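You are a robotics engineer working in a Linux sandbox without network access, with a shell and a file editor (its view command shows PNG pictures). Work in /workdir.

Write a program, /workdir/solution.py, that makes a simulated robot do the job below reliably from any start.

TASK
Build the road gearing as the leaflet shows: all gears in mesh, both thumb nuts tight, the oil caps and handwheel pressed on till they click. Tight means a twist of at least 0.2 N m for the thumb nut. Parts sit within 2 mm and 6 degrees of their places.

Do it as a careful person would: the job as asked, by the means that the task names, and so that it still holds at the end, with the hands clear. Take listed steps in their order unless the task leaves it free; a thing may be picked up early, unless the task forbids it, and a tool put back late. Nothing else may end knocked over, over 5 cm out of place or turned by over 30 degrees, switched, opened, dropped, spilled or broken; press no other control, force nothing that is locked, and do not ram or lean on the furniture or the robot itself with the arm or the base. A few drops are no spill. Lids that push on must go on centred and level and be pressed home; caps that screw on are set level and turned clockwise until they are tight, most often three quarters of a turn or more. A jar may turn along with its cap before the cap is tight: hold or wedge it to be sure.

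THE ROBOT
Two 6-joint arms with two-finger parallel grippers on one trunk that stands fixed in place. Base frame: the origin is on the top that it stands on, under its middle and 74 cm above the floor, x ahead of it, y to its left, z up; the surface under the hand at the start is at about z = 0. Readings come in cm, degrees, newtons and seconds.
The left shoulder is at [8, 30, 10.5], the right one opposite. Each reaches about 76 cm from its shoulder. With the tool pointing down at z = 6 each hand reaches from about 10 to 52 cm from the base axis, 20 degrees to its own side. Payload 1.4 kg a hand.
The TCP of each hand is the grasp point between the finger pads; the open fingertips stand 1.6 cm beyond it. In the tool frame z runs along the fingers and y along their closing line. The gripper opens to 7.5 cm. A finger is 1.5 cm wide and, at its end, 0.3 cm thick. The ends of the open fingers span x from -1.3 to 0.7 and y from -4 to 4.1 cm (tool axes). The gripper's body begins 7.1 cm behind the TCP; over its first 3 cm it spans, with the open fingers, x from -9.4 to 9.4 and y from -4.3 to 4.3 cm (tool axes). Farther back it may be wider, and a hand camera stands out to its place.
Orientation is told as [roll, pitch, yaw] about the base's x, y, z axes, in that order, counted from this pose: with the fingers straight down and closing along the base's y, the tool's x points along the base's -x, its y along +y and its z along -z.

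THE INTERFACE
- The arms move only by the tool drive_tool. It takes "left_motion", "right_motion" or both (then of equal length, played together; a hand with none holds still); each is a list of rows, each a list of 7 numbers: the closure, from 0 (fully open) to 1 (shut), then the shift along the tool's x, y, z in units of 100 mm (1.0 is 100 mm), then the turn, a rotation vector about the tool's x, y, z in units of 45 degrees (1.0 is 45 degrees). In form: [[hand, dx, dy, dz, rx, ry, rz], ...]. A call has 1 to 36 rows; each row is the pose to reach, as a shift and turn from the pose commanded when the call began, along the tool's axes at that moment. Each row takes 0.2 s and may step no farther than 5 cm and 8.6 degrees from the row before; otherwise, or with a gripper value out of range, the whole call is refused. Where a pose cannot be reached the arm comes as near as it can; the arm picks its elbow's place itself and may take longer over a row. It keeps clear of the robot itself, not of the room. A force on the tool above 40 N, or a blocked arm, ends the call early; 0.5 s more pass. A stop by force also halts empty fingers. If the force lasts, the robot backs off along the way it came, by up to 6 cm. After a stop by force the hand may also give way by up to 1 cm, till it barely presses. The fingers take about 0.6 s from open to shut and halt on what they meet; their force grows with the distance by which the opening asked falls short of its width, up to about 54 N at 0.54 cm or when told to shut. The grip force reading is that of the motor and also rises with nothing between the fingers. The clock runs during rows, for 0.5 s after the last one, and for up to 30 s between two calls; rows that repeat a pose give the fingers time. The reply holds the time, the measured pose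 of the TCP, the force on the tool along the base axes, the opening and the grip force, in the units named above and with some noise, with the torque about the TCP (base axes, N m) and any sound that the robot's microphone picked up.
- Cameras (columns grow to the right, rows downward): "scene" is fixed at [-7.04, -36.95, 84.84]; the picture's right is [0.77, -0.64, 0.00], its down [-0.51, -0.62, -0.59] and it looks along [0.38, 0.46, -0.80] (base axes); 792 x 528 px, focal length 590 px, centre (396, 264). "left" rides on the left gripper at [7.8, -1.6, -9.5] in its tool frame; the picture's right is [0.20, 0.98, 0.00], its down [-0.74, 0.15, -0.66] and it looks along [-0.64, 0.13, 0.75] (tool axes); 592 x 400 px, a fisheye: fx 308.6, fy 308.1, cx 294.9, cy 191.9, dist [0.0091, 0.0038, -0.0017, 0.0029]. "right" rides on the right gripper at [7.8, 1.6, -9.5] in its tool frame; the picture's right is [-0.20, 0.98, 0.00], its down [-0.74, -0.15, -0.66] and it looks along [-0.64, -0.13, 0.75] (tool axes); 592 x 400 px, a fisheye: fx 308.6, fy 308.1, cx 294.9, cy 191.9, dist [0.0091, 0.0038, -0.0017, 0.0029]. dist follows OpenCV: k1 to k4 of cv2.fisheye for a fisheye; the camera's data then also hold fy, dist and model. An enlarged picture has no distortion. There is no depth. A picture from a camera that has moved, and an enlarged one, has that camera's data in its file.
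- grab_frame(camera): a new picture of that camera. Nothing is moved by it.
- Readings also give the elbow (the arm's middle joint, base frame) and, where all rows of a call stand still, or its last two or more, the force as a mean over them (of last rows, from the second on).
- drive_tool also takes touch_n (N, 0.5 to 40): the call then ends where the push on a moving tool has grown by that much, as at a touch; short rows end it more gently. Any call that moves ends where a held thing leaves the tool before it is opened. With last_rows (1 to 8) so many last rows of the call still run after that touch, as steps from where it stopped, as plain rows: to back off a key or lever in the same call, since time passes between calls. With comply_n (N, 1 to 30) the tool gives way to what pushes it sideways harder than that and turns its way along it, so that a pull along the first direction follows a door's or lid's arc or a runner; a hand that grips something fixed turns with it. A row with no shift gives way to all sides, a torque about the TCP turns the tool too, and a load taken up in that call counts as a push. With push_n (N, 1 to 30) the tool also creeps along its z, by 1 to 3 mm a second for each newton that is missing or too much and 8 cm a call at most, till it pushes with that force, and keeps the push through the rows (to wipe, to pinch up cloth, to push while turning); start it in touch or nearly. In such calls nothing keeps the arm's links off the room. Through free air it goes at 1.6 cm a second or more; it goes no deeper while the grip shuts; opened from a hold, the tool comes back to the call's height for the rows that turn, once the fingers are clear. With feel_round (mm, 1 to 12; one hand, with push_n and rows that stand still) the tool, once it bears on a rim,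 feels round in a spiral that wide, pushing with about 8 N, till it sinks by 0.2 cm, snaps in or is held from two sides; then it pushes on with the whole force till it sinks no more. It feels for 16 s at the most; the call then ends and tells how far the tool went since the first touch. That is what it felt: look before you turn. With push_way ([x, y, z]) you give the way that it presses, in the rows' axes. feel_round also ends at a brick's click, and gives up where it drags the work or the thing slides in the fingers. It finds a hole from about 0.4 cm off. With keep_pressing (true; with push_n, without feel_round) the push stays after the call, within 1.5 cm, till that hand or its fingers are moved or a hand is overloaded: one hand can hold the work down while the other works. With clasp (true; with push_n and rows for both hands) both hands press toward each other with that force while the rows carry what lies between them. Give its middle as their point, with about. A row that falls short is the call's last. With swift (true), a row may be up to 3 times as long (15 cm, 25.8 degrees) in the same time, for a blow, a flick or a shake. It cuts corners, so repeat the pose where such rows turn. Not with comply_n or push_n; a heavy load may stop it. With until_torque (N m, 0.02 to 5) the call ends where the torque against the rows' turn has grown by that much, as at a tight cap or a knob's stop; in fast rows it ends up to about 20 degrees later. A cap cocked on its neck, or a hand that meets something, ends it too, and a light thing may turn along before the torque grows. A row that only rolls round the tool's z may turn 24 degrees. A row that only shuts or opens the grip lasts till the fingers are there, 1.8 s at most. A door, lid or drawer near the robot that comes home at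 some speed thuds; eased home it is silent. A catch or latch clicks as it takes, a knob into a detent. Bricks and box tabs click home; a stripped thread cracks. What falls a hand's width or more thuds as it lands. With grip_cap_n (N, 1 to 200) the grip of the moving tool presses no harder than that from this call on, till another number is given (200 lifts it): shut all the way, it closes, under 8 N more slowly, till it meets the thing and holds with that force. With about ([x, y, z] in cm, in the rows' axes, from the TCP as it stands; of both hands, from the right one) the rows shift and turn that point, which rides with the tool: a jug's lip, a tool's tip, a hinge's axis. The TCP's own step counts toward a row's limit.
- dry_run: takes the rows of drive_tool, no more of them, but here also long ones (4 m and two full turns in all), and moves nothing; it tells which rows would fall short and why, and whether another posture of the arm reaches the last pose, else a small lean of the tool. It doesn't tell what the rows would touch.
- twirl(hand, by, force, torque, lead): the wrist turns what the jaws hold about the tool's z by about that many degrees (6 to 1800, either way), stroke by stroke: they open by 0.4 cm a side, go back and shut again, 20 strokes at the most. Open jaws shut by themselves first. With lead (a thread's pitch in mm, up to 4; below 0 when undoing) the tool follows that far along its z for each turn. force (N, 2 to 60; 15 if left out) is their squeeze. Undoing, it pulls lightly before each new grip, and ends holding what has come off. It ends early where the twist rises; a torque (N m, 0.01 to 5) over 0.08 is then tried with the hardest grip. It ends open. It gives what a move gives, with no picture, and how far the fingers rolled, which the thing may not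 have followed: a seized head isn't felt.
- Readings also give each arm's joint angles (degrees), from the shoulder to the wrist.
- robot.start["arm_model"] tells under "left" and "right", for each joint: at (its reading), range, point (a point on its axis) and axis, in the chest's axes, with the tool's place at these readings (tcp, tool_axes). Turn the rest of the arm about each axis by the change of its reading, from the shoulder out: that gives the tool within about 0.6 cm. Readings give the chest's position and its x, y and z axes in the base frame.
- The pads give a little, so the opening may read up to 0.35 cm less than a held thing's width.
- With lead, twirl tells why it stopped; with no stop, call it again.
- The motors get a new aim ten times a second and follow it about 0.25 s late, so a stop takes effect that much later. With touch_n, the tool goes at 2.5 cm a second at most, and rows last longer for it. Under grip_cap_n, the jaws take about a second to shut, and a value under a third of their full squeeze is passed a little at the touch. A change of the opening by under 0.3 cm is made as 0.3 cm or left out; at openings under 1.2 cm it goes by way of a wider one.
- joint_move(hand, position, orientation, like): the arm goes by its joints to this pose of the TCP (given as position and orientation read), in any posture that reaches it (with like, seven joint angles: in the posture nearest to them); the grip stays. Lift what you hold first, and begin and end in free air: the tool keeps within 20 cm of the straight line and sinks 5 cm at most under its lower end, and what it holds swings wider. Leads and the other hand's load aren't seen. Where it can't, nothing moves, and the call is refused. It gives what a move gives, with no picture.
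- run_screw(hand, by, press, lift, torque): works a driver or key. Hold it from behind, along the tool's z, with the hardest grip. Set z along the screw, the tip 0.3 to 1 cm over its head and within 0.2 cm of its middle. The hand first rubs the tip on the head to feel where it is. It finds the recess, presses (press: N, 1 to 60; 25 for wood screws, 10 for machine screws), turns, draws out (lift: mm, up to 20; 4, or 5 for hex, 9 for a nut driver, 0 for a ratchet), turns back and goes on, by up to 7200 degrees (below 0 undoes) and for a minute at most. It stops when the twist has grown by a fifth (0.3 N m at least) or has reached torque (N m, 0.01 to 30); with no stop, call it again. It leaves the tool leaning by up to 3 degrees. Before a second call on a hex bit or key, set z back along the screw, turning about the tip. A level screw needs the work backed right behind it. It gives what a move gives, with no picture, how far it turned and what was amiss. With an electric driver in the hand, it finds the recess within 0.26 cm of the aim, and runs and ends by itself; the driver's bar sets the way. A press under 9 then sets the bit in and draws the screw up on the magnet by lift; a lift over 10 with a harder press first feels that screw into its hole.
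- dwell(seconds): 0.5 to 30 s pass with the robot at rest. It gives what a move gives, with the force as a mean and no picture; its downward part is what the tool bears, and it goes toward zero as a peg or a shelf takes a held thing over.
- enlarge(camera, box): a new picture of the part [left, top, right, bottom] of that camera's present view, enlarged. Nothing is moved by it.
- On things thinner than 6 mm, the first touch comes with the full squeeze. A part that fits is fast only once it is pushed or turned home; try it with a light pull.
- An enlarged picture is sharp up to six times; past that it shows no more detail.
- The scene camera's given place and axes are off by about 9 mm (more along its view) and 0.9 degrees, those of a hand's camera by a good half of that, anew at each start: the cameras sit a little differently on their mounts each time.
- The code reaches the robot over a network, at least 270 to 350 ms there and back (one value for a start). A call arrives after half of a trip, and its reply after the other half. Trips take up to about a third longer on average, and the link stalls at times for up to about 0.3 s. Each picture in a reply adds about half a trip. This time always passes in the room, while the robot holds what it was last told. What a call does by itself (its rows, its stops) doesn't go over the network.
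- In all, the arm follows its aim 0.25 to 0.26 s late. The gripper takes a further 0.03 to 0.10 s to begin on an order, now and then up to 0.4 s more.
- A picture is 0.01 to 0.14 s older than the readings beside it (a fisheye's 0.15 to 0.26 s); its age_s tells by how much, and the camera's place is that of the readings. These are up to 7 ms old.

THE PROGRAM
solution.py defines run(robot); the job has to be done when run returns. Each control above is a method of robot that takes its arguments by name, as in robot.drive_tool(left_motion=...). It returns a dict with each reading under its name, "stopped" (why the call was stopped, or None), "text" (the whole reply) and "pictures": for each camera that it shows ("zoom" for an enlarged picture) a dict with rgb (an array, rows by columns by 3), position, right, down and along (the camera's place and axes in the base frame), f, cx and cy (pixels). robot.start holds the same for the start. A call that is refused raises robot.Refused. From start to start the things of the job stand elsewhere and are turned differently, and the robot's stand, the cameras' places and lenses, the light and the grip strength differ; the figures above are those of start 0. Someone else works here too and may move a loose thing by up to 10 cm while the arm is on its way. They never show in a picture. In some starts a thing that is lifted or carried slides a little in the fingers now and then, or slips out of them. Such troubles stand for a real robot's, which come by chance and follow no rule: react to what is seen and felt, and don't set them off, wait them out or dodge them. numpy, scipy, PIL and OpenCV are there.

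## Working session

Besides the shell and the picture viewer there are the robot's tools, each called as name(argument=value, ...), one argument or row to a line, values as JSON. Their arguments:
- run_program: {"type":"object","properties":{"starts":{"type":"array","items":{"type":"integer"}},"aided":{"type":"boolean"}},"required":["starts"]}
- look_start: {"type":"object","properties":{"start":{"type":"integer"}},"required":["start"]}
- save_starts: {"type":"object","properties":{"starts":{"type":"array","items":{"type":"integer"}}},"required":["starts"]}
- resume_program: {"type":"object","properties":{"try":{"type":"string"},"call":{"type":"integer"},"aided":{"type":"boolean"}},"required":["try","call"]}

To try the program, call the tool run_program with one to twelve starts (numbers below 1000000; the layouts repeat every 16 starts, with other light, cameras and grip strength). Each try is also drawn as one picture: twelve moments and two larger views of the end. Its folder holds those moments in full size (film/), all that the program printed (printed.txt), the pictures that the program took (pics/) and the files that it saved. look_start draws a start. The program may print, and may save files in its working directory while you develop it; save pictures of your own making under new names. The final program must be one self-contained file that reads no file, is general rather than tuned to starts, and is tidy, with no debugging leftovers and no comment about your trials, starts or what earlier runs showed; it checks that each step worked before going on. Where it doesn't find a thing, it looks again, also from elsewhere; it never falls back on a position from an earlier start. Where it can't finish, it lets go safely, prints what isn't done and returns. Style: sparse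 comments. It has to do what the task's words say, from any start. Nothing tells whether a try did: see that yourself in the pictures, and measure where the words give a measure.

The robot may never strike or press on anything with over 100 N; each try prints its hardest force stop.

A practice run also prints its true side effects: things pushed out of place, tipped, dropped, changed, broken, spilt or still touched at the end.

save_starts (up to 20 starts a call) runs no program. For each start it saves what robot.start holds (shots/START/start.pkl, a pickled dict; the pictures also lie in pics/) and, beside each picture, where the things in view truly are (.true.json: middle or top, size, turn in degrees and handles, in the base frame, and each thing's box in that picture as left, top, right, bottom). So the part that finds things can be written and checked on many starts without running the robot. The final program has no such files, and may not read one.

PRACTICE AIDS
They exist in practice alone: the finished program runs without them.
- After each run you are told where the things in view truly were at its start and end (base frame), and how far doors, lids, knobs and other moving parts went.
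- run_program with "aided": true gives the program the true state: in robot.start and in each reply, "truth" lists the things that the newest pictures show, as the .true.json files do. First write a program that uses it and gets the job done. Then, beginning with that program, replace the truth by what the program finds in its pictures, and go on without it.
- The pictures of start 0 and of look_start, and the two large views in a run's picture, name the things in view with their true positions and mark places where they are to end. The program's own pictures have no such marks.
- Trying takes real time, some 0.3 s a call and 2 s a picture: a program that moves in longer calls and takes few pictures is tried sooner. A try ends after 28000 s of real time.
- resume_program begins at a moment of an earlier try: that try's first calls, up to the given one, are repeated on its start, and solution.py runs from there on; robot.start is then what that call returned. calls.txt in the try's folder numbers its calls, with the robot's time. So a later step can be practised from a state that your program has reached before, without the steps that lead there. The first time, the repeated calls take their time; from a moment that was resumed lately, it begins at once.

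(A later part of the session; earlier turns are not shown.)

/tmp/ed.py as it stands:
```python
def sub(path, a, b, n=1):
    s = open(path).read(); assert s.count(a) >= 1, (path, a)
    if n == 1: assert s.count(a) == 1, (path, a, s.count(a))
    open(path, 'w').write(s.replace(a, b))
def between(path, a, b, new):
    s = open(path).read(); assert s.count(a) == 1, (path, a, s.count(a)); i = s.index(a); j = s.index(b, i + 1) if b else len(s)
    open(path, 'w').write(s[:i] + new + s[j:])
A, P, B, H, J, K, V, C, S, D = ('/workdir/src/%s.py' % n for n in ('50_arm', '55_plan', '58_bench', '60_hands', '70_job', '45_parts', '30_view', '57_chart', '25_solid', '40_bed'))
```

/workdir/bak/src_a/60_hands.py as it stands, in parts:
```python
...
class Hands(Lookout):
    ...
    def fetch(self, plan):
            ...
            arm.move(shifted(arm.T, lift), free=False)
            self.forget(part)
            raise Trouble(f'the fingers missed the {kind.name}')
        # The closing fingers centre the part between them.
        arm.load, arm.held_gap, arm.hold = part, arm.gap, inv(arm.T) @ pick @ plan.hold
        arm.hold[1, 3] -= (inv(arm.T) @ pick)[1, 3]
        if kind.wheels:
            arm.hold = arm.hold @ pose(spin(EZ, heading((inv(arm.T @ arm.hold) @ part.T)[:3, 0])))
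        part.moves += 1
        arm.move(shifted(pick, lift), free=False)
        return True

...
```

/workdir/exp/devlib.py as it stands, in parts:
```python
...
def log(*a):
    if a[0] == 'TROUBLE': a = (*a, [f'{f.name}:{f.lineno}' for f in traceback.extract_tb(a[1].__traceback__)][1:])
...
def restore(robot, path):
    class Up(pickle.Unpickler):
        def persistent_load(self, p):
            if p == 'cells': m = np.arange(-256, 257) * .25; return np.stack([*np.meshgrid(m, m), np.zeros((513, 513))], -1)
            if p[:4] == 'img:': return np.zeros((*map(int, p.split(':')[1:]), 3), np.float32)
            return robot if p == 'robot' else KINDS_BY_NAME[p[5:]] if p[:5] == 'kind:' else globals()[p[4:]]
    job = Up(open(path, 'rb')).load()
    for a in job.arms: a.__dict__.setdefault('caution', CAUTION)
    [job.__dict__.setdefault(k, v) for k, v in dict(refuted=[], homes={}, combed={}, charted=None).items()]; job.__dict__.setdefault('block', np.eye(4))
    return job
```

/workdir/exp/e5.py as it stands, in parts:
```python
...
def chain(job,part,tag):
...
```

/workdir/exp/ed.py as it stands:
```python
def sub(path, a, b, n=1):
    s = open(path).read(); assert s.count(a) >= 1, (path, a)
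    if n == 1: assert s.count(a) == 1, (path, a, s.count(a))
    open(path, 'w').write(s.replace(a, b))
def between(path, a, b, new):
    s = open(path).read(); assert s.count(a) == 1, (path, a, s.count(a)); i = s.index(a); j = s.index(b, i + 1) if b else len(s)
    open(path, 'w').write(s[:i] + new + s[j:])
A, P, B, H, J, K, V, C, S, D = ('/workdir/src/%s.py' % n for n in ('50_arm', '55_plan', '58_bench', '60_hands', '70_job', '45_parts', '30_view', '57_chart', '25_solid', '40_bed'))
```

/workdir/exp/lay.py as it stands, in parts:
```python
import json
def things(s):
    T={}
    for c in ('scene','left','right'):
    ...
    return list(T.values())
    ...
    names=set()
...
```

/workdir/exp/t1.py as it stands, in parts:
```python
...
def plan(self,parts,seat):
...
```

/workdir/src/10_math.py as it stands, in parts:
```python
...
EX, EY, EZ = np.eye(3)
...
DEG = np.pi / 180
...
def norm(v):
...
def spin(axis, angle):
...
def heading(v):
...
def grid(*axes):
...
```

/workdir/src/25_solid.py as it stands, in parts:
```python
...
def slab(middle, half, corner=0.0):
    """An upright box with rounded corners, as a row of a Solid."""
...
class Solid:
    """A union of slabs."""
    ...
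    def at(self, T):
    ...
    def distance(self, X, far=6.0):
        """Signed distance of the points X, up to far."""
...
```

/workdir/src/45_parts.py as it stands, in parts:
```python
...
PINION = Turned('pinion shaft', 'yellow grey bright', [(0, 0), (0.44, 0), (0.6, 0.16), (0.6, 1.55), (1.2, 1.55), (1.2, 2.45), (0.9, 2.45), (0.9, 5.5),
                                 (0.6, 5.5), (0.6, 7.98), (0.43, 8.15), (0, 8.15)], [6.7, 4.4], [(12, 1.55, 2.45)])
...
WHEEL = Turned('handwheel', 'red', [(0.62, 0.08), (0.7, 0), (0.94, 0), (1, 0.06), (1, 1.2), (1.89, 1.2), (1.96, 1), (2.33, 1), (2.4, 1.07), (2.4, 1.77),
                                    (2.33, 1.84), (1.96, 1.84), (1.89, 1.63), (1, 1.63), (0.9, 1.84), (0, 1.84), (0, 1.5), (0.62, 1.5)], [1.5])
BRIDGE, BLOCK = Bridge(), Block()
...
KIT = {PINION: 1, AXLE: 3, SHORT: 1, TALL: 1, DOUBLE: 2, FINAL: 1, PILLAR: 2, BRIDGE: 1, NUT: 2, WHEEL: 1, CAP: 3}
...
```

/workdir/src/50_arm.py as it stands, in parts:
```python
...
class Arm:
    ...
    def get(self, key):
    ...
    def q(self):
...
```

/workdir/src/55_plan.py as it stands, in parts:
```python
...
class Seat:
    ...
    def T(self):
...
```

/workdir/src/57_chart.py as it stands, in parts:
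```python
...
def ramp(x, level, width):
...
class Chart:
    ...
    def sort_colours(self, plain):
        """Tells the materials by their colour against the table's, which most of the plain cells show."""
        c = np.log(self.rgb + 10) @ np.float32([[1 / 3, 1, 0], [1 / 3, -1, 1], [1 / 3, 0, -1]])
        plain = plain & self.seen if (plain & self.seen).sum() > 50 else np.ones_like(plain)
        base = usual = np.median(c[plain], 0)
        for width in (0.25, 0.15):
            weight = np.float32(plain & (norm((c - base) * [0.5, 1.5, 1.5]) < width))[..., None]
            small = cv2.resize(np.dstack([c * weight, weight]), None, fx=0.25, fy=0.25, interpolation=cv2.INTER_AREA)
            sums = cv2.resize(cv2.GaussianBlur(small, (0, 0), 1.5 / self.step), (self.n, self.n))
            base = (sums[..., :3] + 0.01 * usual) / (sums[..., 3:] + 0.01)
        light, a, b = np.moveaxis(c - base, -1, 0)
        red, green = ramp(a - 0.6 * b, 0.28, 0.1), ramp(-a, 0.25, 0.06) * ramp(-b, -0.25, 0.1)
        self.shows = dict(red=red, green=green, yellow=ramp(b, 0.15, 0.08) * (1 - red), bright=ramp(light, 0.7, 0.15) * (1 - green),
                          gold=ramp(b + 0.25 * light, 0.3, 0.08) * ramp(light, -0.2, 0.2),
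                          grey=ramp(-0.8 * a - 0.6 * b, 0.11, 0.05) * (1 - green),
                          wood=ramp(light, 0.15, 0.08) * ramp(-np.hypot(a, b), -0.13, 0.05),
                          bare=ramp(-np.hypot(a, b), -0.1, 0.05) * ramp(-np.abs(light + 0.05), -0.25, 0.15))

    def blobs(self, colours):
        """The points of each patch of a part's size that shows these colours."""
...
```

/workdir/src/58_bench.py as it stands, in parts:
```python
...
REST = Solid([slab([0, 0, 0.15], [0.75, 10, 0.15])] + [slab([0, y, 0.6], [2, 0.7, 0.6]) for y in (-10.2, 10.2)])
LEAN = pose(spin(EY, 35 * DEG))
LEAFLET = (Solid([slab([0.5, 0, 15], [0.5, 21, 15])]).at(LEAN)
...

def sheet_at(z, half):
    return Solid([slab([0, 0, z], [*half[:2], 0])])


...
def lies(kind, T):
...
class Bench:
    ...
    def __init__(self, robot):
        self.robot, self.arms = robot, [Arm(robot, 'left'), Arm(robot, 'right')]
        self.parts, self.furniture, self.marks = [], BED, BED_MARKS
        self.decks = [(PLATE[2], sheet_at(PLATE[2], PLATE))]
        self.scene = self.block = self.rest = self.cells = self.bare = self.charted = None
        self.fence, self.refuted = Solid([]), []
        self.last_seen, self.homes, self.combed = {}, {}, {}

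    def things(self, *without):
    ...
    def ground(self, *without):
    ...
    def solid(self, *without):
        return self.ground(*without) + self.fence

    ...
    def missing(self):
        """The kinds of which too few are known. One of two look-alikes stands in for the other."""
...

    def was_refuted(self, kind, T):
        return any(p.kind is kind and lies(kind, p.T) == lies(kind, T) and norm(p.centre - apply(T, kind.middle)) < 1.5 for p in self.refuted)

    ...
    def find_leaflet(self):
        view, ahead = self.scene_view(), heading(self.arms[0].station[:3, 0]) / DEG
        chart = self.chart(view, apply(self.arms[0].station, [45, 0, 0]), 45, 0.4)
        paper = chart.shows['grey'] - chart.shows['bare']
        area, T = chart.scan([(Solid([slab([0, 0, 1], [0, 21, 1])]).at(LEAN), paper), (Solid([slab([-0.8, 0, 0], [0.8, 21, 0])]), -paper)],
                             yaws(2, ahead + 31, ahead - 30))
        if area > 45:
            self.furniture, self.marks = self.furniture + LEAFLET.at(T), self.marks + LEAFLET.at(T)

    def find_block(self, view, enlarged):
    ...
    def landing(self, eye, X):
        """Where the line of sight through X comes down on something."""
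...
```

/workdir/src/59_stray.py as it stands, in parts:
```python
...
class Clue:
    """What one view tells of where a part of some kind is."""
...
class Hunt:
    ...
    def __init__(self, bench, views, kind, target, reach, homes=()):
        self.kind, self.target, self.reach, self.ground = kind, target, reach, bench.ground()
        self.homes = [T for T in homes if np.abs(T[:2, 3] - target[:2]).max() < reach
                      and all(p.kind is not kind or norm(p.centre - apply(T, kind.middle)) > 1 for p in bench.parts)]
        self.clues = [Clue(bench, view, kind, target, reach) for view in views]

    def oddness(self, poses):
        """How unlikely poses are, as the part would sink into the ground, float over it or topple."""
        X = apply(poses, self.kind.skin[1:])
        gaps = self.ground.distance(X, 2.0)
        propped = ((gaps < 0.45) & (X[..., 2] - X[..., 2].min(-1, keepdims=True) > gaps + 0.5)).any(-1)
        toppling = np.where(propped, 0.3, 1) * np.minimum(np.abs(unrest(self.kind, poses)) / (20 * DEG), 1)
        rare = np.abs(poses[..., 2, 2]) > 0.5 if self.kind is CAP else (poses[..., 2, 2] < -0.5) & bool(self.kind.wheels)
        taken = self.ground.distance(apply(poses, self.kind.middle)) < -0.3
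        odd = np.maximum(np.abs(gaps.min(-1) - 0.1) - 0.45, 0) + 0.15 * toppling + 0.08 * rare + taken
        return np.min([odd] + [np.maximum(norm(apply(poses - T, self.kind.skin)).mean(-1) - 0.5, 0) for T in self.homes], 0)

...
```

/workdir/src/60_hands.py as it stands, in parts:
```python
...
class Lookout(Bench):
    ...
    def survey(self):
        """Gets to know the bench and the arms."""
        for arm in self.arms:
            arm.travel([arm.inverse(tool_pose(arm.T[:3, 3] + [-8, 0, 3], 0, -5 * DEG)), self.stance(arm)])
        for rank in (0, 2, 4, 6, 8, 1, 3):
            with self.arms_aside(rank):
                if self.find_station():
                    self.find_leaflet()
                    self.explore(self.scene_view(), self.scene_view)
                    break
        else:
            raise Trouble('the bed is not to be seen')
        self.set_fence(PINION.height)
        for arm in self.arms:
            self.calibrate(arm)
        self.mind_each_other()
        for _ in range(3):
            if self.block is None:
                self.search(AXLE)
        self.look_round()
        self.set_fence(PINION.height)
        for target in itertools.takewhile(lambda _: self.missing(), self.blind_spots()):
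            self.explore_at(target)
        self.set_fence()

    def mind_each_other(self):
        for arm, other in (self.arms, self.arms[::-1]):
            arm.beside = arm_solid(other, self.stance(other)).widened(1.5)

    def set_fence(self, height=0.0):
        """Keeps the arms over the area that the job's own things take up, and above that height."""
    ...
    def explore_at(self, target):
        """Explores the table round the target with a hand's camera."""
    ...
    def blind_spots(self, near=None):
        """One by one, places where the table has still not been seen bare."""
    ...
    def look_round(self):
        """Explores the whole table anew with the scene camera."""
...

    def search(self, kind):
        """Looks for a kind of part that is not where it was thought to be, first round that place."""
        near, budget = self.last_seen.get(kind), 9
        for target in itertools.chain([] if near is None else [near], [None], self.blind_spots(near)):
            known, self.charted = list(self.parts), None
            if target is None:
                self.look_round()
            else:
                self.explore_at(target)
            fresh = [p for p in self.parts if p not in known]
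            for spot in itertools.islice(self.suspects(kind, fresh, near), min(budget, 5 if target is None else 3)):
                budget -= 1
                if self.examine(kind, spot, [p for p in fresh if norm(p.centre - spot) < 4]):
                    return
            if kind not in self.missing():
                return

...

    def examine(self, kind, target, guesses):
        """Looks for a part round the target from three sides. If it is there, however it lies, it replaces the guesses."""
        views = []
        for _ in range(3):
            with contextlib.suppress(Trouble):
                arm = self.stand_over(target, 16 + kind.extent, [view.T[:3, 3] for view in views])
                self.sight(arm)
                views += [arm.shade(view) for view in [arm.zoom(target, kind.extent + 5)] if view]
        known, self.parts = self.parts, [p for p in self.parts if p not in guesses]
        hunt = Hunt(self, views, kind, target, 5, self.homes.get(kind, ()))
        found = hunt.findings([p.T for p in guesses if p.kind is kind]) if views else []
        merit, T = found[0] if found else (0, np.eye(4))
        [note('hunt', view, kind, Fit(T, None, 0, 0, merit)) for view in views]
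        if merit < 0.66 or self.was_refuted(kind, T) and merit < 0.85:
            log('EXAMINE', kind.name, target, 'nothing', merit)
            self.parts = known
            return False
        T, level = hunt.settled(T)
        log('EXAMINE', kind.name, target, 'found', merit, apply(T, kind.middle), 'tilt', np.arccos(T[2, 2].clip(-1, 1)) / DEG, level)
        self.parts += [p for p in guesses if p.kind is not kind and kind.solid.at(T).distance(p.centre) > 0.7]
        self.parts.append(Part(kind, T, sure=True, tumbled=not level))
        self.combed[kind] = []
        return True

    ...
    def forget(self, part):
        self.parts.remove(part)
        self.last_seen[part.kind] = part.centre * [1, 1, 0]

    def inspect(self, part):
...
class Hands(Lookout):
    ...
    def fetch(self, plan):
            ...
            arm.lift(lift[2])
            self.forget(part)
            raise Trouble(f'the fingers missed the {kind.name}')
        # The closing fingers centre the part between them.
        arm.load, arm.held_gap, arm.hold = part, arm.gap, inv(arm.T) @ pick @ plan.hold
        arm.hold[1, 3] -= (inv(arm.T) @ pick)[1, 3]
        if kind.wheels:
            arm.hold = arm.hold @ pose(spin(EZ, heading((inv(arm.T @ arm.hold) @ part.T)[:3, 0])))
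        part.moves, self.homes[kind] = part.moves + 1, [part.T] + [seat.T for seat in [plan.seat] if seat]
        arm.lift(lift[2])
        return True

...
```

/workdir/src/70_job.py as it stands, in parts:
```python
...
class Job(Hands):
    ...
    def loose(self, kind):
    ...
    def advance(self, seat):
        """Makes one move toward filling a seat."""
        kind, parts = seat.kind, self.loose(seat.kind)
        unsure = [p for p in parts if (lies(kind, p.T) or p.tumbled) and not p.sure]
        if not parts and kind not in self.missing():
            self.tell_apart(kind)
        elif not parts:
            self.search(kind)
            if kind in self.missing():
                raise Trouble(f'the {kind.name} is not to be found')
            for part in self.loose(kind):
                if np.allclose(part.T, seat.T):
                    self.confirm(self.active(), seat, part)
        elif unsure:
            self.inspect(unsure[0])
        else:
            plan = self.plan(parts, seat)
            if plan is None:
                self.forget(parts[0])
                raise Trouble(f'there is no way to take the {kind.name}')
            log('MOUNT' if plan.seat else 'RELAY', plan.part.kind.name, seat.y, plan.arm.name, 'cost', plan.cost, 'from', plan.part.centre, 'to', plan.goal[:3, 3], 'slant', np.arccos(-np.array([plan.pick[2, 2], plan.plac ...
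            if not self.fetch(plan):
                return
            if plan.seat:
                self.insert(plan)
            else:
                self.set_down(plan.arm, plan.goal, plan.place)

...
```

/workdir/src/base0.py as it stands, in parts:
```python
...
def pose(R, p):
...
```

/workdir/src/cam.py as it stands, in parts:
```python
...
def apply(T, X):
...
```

```bash
cd /workdir && ./py - <<'EOF'
from ed import *
between(B,"LEAN = pose(spin(EY, 35 * DEG))","\n\ndef sheet_at",'''LEAN = pose(spin(EY, 30 * DEG))
LEAFLET = (Solid([slab([0.5, 0, 15.2], [0.5, 21, 15.2])]).at(LEAN)
           + Solid([slab([x, 0, (x - 1.5) * 0.86], [1.5, 21.3, (x - 1.5) * 0.86]) for x in np.arange(4.5, 18, 3)]))
LEAFLET_BERTH = Solid([slab([0.5, 0, 18], [0.5, 23, 14.5])]).at(pose(spin(EY, 26 * DEG))) + Solid([slab([16, 0, 13], [6, 23, 13])])
''')
sub(B,"""        self.fence, self.refuted = Solid([]), []
        self.last_seen, self.homes, self.combed = {}, {}, {}
""","""        self.fence, self.berth, self.refuted, self.lost, self.oddities = Solid([]), Solid([]), [], [], []
        self.last_seen, self.homes, self.combed = {}, {}, {}
""")
sub(B,"return self.ground(*without) + self.fence","return self.ground(*without) + self.fence + self.berth")
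sub(B,"""            self.furniture, self.marks = self.furniture + LEAFLET.at(T), self.marks + LEAFLET.at(T)
""","""            self.furniture, self.marks, self.berth = self.furniture + LEAFLET.at(T), self.marks + LEAFLET.at(T), LEAFLET_BERTH.at(T)
        log('leaflet', area, T[:2, 3], heading(T[:3, 0]) / DEG)
""")
sub(C,"""        self.shows = dict(red=red, green=green, yellow=ramp(b, 0.15, 0.08) * (1 - red), bright=ramp(light, 0.7, 0.15) * (1 - green),
""","""        bright = np.maximum(ramp(light, 0.7, 0.15), ramp(self.rgb[..., :2].min(-1), 238, 14) * ramp(light, 0.3, 0.1))
        self.shows = dict(red=red, green=green, yellow=ramp(b, 0.15, 0.08) * (1 - red), bright=bright * (1 - green),
""")
EOF
cat exp/s7.py | head -60; cat exp/scn.py; cat exp/full.py
```

```text
from s3 import *
import sys
V = '-v' in sys.argv
if not V:
    import dev
    _l = dev.log
    dev.log = lambda *a: None if a[0].startswith(' ') else _l(*a)
ims = []; fails = []
import dev
W = [float(x) for a in sys.argv if a.startswith('-w') for x in a[2:].split(',')]; gs = []; gl = []
def nt(tag, chart, best, guesses):
    if tag == 'block': return
    if tag == 'guess':
        v, kind, fit = chart, best, guesses; c = apply(fit.T, kind.middle)
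        if any(norm(c[:2] - w) < 2.5 for w in np.reshape(W, (-1, 2))):
            im = overlay(v, [apply(fit.T, outline_of(kind, v)(fit.T).X)]); u = v.project(c).astype(int); r = int(v.scale(c) * max(2.2, kind.extent + .5))
            gs.append(cv2.resize(im[max(u[1] - r, 0):u[1] + r, max(u[0] - r, 0):u[0] + r], (230, 230))); gl.append(f'{kind.name[:9]} {fit.score:.2f}'); sheet(gs[-24:], 6, 'c', None, gl[-24:])
        return
    if best is None and guesses or '-all' in sys.argv and best:
        col = dict(red=(255, 0, 0), green=(0, 255, 0), yellow=(255, 255, 0), grey=(120, 160, 255), bright=(120, 120, 120), bare=(50, 50, 50))
        im = sum(chart.shows[k][..., None] * np.array(c) for k, c in col.items()).clip(0, 255); im[~chart.seen] = (60, 0, 60)
        fails.append(np.hstack([cv2.resize(x.astype(np.uint8), (175, 175)) for x in (chart.rgb, im)])); labels.append(f'{s} {chart.middle[:2].round()}')
dev.note = nt; labels = []
for s in [int(a) for a in sys.argv[1:] if a[0] != '-'] or STARTS:
    R = Scene(s); t0 = time.time(); b = Bench(R); parts, y0 = truth_parts(R); print('== start', s)
    for a, q in zip(b.arms, R.Q):
        T = a.root @ joints_to_pose(q); a.reply = dict(a.reply, **{a.name + '_position': T[:3, 3], a.name + '_orientation': Rotation.from_matrix(T[:3, :3] @ DOWN).as_euler('xyz', degrees=True)})
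    b.find_station(); b.find_leaflet(); v = b.scene_view(); b.explore(v, b.scene_view); b.explore(v, b.scene_view)
    if b.block is None: print('NO BLOCK'); continue
    left = list(parts); bad = []; errs = []
    for p in b.parts:
        m = min(parts, key=lambda kT: norm(apply(kT[1], kT[0].middle) - p.centre)); d = p.centre - apply(m[1], m[0].middle)
        if norm(d) > 1.5: bad += [f'EXTRA {p.kind.name} {p.centre.round(1)}'] * (p.kind not in (WHEEL, CAP) or sum(x.kind is p.kind for x in b.parts) > KIT[p.kind]); continue
        left = [x for x in left if x is not m]; errs.append(norm(d))
        if m[0] is not p.kind: bad.append(f'WRONG {p.kind.name} for {m[0].name}')
        elif norm(d) > 0.5 or p.kind is BRIDGE or (p.kind is PINION and lies(p.kind, p.T)): bad.append(f'{p.kind.name} off {d.round(2)} z-axis {p.T[:3, 2].round(2)}')
    print('  err', np.round([np.median(errs), max(errs)], 2), bad, 'not found', [(k.name, apply(T, k.middle).round(0)) for k, T in left], 'missing', [k.name for k in b.missing()], 'zooms', R.calls, 's', round(time.time() - t0))
    im = v.img.astype(np.uint8).copy()
    for so, col in ((b.furniture, (0, 255, 255)), (b.things(), (255, 0, 255))): cv2.drawContours(im, cv2.findContours(v.cover(so), cv2.RETR_LIST, cv2.CHAIN_APPROX_NONE)[0], -1, col, 1)
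    ims.append(im)
if fails: sheet(fails[:24], 4, 'b', None, labels)
pickle.dump(ims, open('/tmp/ims.pkl', 'wb')); sheet(ims[:4], 2, 'a', (700, 467))
import pickle, cv2, numpy as np
from lay import things
STARTS=(0,1,2,3,4,5,6,7,10,11,14,15)
def un(p): return dict(p,rgb=cv2.imdecode(p['rgb'],1))
class Scene:
    def __init__(self,s):
        D=pickle.load(open(f'/workdir/runs/016_start{s}/scene.pkl','rb')); d=D['views'][0]; self.Q=d['Q']
        self.start=dict(D['start'],pictures={c:un(p) for c,p in D['first'].items()}); self.whole=un(d['whole'])
        self.big=cv2.resize(self.whole['rgb'],None,fx=6,fy=6,interpolation=cv2.INTER_CUBIC)
        for (l,t,r,b),p in d['tiles']: self.big[6*t:6*b,6*l:6*r]=un(p)['rgb']
        T={}
        for t in things(s)+d['reply']['truth']+D['start']['truth']: T[t['name'],round(t['centre'][0]),round(t['centre'][1])]=t
        self.truth=list(T.values()); self.calls=0
    def grab_frame(self,camera): return dict(pictures={'scene':self.whole})
    def enlarge(self,camera,box):
        l,t,r,b=box; k=min(792/(r-l),528/(b-t),99); w=self.whole; self.calls+=1
        im=cv2.resize(self.big[6*t:6*b,6*l:6*r],(round(k*(r-l)),round(k*(b-t))),interpolation=cv2.INTER_AREA if k<6 else cv2.INTER_CUBIC)
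        return dict(pictures={'zoom':dict(w,rgb=im,f=w['f']*k,cx=(w['cx']-l)*k,cy=(w['cy']-t)*k)})
def inventory(job): log('PARTS', [(p.kind.name, p.centre.round(1).tolist(), 'lies' if lies(p.kind, p.T) else '') for p in job.parts if not p.seat], 'missing', [k.name for k in job.missing()])
_complete = Job.complete
def complete(self, seat):
    k = self.seats.index(seat); checkpoint(self, k)
    if k == 0: inventory(self)
    _complete(self, seat)
Job.complete = complete
def run(robot):
    robot = Counted(robot)
    try:
        if robot.start.get('t', 0) > 5:
            job = restore(robot, open('/workdir/resume.txt').read().strip()); robot.n = job.calls
            robot.start = dict(pickle.load(open(os.path.dirname(open('/workdir/resume.txt').read().strip()) + '/start.pkl', 'rb')))
            pickle.dump(robot.start, open('start.pkl', 'wb'))
        else:
            job = Job(robot); pickle.dump({k: v for k, v in robot.start.items()}, open('start.pkl', 'wb'))
        JOB[0] = job
        job.build(); checkpoint(job, 'end')
        log('END', 'ALL DONE' if all(s.done for s in job.seats) else 'NOT DONE', 't', robot.t, 'calls', robot.n)
    except Exception: log(traceback.format_exc())
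    save(); signal.setitimer(signal.ITIMER_REAL, 0)
```

```bash
cd /workdir && ./py - <<'EOF'
from ed import *
sub(B,"self.fence, self.berth, self.refuted, self.lost, self.oddities = Solid([]), Solid([]), [], [], []",
      "self.fence, self.berth, self.refuted, self.oddities, self.lost = Solid([]), Solid([]), [], [], None")
sub(B,"""    def was_refuted(self, kind, T):""","""    def surplus(self):
        \"\"\"The loose parts of kinds of which there seem to be too many.\"\"\"
        return [p for p in self.parts if not p.seat and sum(q.kind is p.kind for q in self.parts) > KIT[p.kind]]

    def was_refuted(self, kind, T):""")
sub(H,"""        self.look_round()
        self.set_fence(PINION.height)
        for target in itertools.takewhile(lambda _: self.missing(), self.blind_spots()):
            self.explore_at(target)
        self.set_fence()
""","""        self.look_round()
        self.set_fence(PINION.height)
        spots, doubtful = self.patches(['yellow', 'bright', 'grey', 'red']), self.surplus()
        self.parts = [p for p in self.parts if p not in doubtful]
        for target in itertools.takewhile(lambda _: self.missing(), itertools.chain([p.centre for p in doubtful], self.blind_spots())):
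            self.explore_at(target)
        self.oddities = [P for P in spots if self.things().distance(P) > 1.5]
        self.set_fence()
""")
between(H,"    def search(self, kind):","    def examine(self, kind, target, guesses):",'''    def patches(self, colours):
        """The places where the last chart shows these colours."""
        return [self.landing(self.charted.view.T[:3, 3], (X.min(0) + X.max(0)) / 2) for X in self.charted.blobs(colours)]

    def search(self, kind):
        """Looks for a kind of part that is not where it was thought to be, first round that place."""
        near, budget = self.last_seen.get(kind), 10
        for target in itertools.chain([] if near is None else [near], [None], self.blind_spots(near)):
            known, self.charted = list(self.parts), None
            if target is None:
                self.look_round()
            else:
                self.explore_at(target)
            doubtful = [p for p in self.parts if p not in known or p in self.surplus()]
            for spot in itertools.islice(self.suspects(kind, doubtful, near), min(budget, 6 if target is None else 2)):
                budget -= 1
                if self.examine(kind, spot, [p for p in doubtful if norm(p.centre - spot) < 4]):
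                    return
            if kind not in self.missing():
                return

    def suspects(self, kind, doubtful, near):
        """One by one, the places not yet examined where a part may lie that was last seen near, or never."""
        if kind is BRIDGE or self.block is None or self.charted is None:
            return
        spots = self.patches(kind.colours + ['bright'] * (kind is not WHEEL))
        if near is None:
            spots.sort(key=lambda P: norm(P) + 30 * (self.furniture.distance(P) < 1))
        else:
            spots += [self.landing(P + 30 * EZ, P) for P in [near, *grid([0], [-10, 0, 10], [0])][:1 if self.charted.view.arm else 4]]
            spots.sort(key=lambda P: norm((P - near)[:2]) + 30 * any(norm(P - old) < 2 for old in self.oddities))
        alike = sorted((p for p in doubtful if set(p.kind.colours) & set(kind.colours)), key=lambda p: p.kind is not kind)
        for spot in [p.centre for p in alike] + spots:
            if all(norm(spot - P) > 3.5 for P in self.combed.setdefault(kind, [])):
                self.combed[kind].append(spot)
                yield spot

''')
sub(H,"""        self.last_seen[part.kind] = part.centre * [1, 1, 0]
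""","""        self.last_seen[part.kind], self.lost = part.centre * [1, 1, 0], part.kind
""")
sub(H,"""        part.moves, self.homes[kind] = part.moves + 1, [part.T] + [seat.T for seat in [plan.seat] if seat]
""","""        part.moves += 1
        self.homes.setdefault(kind, []).extend([part.T] * (not part.tumbled and not lies(kind, part.T)) + [plan.goal] * bool(plan.seat))
""")
sub(J,"""        kind, parts = seat.kind, self.loose(seat.kind)
""","""        kind, parts, lost, self.lost = seat.kind, self.loose(seat.kind), self.lost, None
""")
sub(J,"""        elif not parts:
            self.search(kind)
            if kind in self.missing():
""","""        elif not parts or lost in self.missing():
            self.search(lost if parts else kind)
            if kind in self.missing() and not self.loose(kind):
""")
F='src/59_stray.py'
sub(F,"""        self.clues = [Clue(""","""        self.others = [p.centre for p in bench.parts if p.kind is kind or max(p.kind.extent, kind.extent) < 2]
        self.clues = [Clue(""")
sub(F,"""        taken = self.ground.distance(apply(poses, self.kind.middle)) < -0.3
""","""        centres = apply(poses, self.kind.middle)
        taken = np.any([self.ground.distance(centres) < -0.3] + [norm(centres - P) < 0.95 for P in self.others], 0)
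""")
for f in ('exp/rs.py','exp/devlib.py'):
    sub(f,"dict(refuted=[], homes={}, combed={}, charted=None)","dict(refuted=[], homes={}, combed={}, charted=None, berth=Solid([]), oddities=[], lost=None)")
EOF
grep -n "plan.goal\|\.goal" src/*.py | head; (time ./py exp/s7.py) 2>&1 | grep -v "^station\|^block\|^rest" | cut -c1-260
```

```text
src/60_hands.py:529:            best.seat = seat if np.allclose(best.goal, seat.T) else None
src/60_hands.py:579:        self.homes.setdefault(kind, []).extend([part.T] * (not part.tumbled and not lies(kind, part.T)) + [plan.goal] * bool(plan.seat))
src/70_job.py:81:            log('MOUNT' if plan.seat else 'RELAY', plan.part.kind.name, seat.y, plan.arm.name, 'cost', plan.cost, 'from', plan.part.centre, 'to', plan.goal[:3, 3], 'slant', np.arccos(-np.array([plan.pick[2, 2], plan.place[2, 2]]).clip(-1, 1)) / DEG, 't', self.robot.t)
src/70_job.py:87:                self.set_down(plan.arm, plan.goal, plan.place)
== start 0
leaflet 150.61000061035156 [24.67, 0.59] -0.28
  err [0.1  0.24] ['bearing bridge off [-0.05  0.04  0.02] z-axis [0.03 0.   1.  ]'] not found [] missing [] zooms 16 s 7
== start 1
leaflet 140.38999938964844 [24.63, 0.82] 0.63
  err [0.09 0.8 ] ['bearing bridge off [-0.05  0.11  0.79] z-axis [0.04 0.04 1.  ]'] not found [] missing [] zooms 16 s 6
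== start 2
leaflet 145.80999755859375 [24.56, 0.35] -0.39
  err [0.07 0.22] ['bearing bridge off [-0.11  0.09  0.09] z-axis [0.04 0.   1.  ]', 'WRONG short spacer for oil cap'] not found [] missing ['oil cap'] zooms 16 s 7
== start 3
leaflet 140.8800048828125 [24.8, -3.1] -0.33
  err [0.09 0.19] ['bearing bridge off [-0.09  0.08  0.07] z-axis [0.02 0.   1.  ]'] not found [('double gear', array([-11.,  30.,   2.]))] missing ['double gear'] zooms 18 s 7
== start 4
leaflet 148.27000427246094 [24.45, 0.58] 0.35
  err [0.07 0.33] ['bearing bridge off [-0.1   0.15  0.04] z-axis [ 0.03 -0.    1.  ]'] not found [] missing [] zooms 16 s 6
== start 5
leaflet 158.3800048828125 [24.9, -0.52] 0.34
  err [0.08 0.31] ['bearing bridge off [-0.09 -0.02  0.08] z-axis [ 0.01 -0.01  1.  ]'] not found [('thumb nut', array([-20., -15.,   1.])), ('oil cap', array([-10., -18.,   1.]))] missing ['thumb nut', 'oil cap'] zooms 18 s 7
== start 6
leaflet 145.3000030517578 [24.88, 0.72] -1.75
  err [0.1  0.93] ['bearing bridge off [-0.13 -0.11  0.92] z-axis [ 0.02 -0.06  1.  ]', 'pinion shaft off [0.01 0.05 0.12] z-axis [-0.94 -0.29 -0.19]'] not found [('oil cap', array([  9., -17.,   1.]))] missing ['oil cap'] zooms 17 s 7
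== start 7
leaflet 162.5800018310547 [25.48, 2.18] 0.53
  err [0.11 0.29] ['bearing bridge off [-0.11  0.02  0.06] z-axis [0.01 0.   1.  ]'] not found [('pinion shaft', array([ -5., -39.,   4.]))] missing ['pinion shaft'] zooms 14 s 9
== start 10
leaflet 182.75 [24.99, 0.14] 0.56
  err [0.09 0.56] ['bearing bridge off [-0.23  0.09  0.5 ] z-axis [ 0.44 -0.05  0.9 ]'] not found [('pinion shaft', array([-14.,  -4.,   4.])), ('tall spacer', array([ 13., -18.,   1.])), ('double gear', array([-15.,   6.,   2.])), ('oil cap', array([-12., -27
== start 11
leaflet 139.17999267578125 [23.65, 2.06] -2.39
  err [0.09 0.93] ['bearing bridge off [-0.09  0.31  0.87] z-axis [0.05 0.06 1.  ]', 'pinion shaft off [-0.01  0.    0.04] z-axis [-0.14  0.97 -0.21]'] not found [('oil cap', array([-12., -32.,   1.]))] missing ['oil cap'] zooms 15 s 7
== start 14
leaflet 142.41000366210938 [24.84, 2.5] 0.53
  err [0.11 0.24] ['bearing bridge off [-0.1   0.2   0.09] z-axis [ 0.03 -0.    1.  ]', 'pinion shaft off [ 0.07 -0.06  0.09] z-axis [-0.98  0.03 -0.2 ]', 'EXTRA short spacer [ 12.8 -18.1   0.5]'] not found [('short spacer', array([  3., -18.,   0.]))] missing
== start 15
leaflet 138.4499969482422 [24.48, 0.2] 0.76
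  err [0.09 0.76] ['bearing bridge off [-0.06  0.13  0.75] z-axis [0.05 0.06 1.  ]', 'WRONG short spacer for oil cap', 'pinion shaft off [ 0.14 -0.22 -0.35] z-axis [ 0.06 -0.9   0.43]'] not found [] missing ['oil cap'] zooms 16 s 7

real	1m26.501s
user	1m25.754s
sys	0m0.687s
```

```bash
cd /workdir && ./mk exp/full.py && (timeout 560 ./py exp/t1.py 0 6 12 13 2>&1 | tail -8 | cut -c1-200) ; cat exp/t1.py | head -50
```

```text
END ALL DONE t 1574.2 calls 666
== start 12 19
relays 3
END ALL DONE t 1445.2 calls 632
== start 13 18
relays 2
RESCUE 0.0 oil cap opening 2.6 width 1.7
END ALL DONE t 1438.7 calls 619
# mock run of the whole job with vision stubbed out by the truth
import sys,os; from mock import make
from lay import things as _things
D=f'/tmp/mk{os.getpid()}'; os.makedirs(D,exist_ok=True); os.chdir(D)
G=globals(); exec(compile(open('/workdir/solution.py').read(),'/workdir/solution.py','exec'),G)
LIMIT[0]=1e9
def locate(view,kind,T,*a,**k): return Fit(T,None,1,100,.6)
def tooth_phase(*a): return 0,1
Lookout.sight=lambda *a:None
def note(*a): pass
def checkpoint(*a): pass
def truth(s):
    L=_things(s); y0=max(t['centre'][1] for t in L if t['name']=='pillar')+21.95 if sum(t['name']=='pillar' for t in L)==2 else {5:4.4}.get(s,-.6 if s in(4,6,9,11,14,15) else 9.4)
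    y0={5:4.4}.get(s,-.6 if s in(4,6,9,11,14,15) else 9.4); out=[]
    extra=pickle.load(open(f'/workdir/runs/016_start{s}/scene.pkl','rb'))['views'][0]['reply']['truth'] if os.path.exists(f'/workdir/runs/016_start{s}') else []
    for t in L+extra:
        k=KINDS_BY_NAME[t['name']]; c=np.add(t['centre'],[-25.5,-y0-.05,0])
        if k in(AXLE,PILLAR) or any(p.kind is k and norm(c-p.centre)<1.2 for p in out): continue
        if k is BRIDGE: T=pose(spin(EZ,(t['yaw']+90)*DEG),[c[0],c[1],t['foot_top_z'][0]])
        elif t['tilt']>20: T=pose(spin(EZ,t['yaw']*DEG)@spin(EY,t['tilt']*DEG),c)@pose(p=-k.middle)
        else: T=pose(p=[c[0],c[1],t['foot_top_z'][0]])
        out.append(Part(k,T))
    return out,y0
def survey(self):
    self.parts,y0=truth(S)
    for a in self.arms: a.station=pose(p=[-25.5,-y0,0])
    B=self.block=pose(p=[7.5,-25.4,0]); self.rest=pose(p=[11,.45,0])
    self.furniture=BED+BLOCK.solid.at(B)+REST.at(self.rest)+LEAFLET.at(pose(p=[24.5,.6,0]))
    self.parts+=[Part(k,pose(p=p)) for k,f in((AXLE,BLOCK.axles),(PILLAR,BLOCK.pillars)) for p in apply(B,f)]
    if WHEEL in self.missing(): self.parts.append(Part(WHEEL,pose(p=[17,-28.9,2])))
    rng=np.random.default_rng(S)
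    for _ in range(200):
        for k in self.missing():
            T=pose(p=[rng.uniform(-15,22),rng.uniform(-38,30),0])@postures(k)[k is CAP][rng.integers(len(postures(k)[k is CAP]))]
            if (self.furniture+self.things()+stand_solid(self.arms[0])+stand_solid(self.arms[1])).distance(apply(T,k.skin)).min()>1.5: self.parts.append(Part(k,T)); log('INVENTED',k.name)
    m=np.arange(-256,257)*.25; self.cells=np.stack([*np.meshgrid(m,m),np.zeros((513,513))],-1)
    self.bare=self.in_range(self.cells)&((self.furniture+self.things()).distance(self.cells+.1*EZ)>.5)
    self.set_fence(); self.mind_each_other()
    for a in self.arms: a.travel([a.inverse(tool_pose(a.T[:3,3]+[-8,0,3],0,-5*DEG)),self.stance(a)])
Lookout.survey=survey
def search(self,kind): raise SystemExit('search '+kind.name)
Lookout.search=search
_grip=Arm.grip
def grip(self,opening,squeeze=None):
    R=self.robot.r; R.width[self.name]=0
    if opening==0: R.width[self.name]=WIDTH[0]-.1
    R.r[self.name+'_moment']=[0,0,.4*(squeeze==200)]
    return _grip(self,opening,squeeze)
Arm.grip=grip; WIDTH=[0]
_f=Hands.fetch
```

```bash
cd /workdir && sed -i 's|^    self.parts+=\[Part(k,pose(p=p)) for k,f in((AXLE|    self.berth=LEAFLET_BERTH.at(pose(p=[24.5,.6,0]))\n&|' exp/t1.py && (timeout 560 ./py exp/t1.py 0 1 2 3 4 5 6 7 > /tmp/m1.txt 2>&1 & timeout 560 ./py exp/t1.py 8 9 10 11 12 13 14 15 > /tmp/m2.txt 2>&1; wait; cat /tmp/m1.txt /tmp/m2.txt | grep -E "^END|TROUBLE|Error" | cut -c1-150)
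```

```text
END ALL DONE t 1374.4 calls 602
END ALL DONE t 1404.6 calls 602
END ALL DONE t 1414.5 calls 611
END ALL DONE t 1358.1 calls 589
END ALL DONE t 1484.0 calls 642
END ALL DONE t 1374.2 calls 588
END ALL DONE t 1565.5 calls 665
END ALL DONE t 1408.2 calls 616
END ALL DONE t 1492.6 calls 634
END ALL DONE t 1455.0 calls 620
END ALL DONE t 1420.4 calls 618
END ALL DONE t 1517.7 calls 659
END ALL DONE t 1482.4 calls 646
END ALL DONE t 1439.3 calls 619
END ALL DONE t 1512.4 calls 654
END ALL DONE t 1453.3 calls 625
```

```bash
cd /workdir && rm -rf bak/src_i && cp -r src bak/src_i
```

```text
(no output)
```

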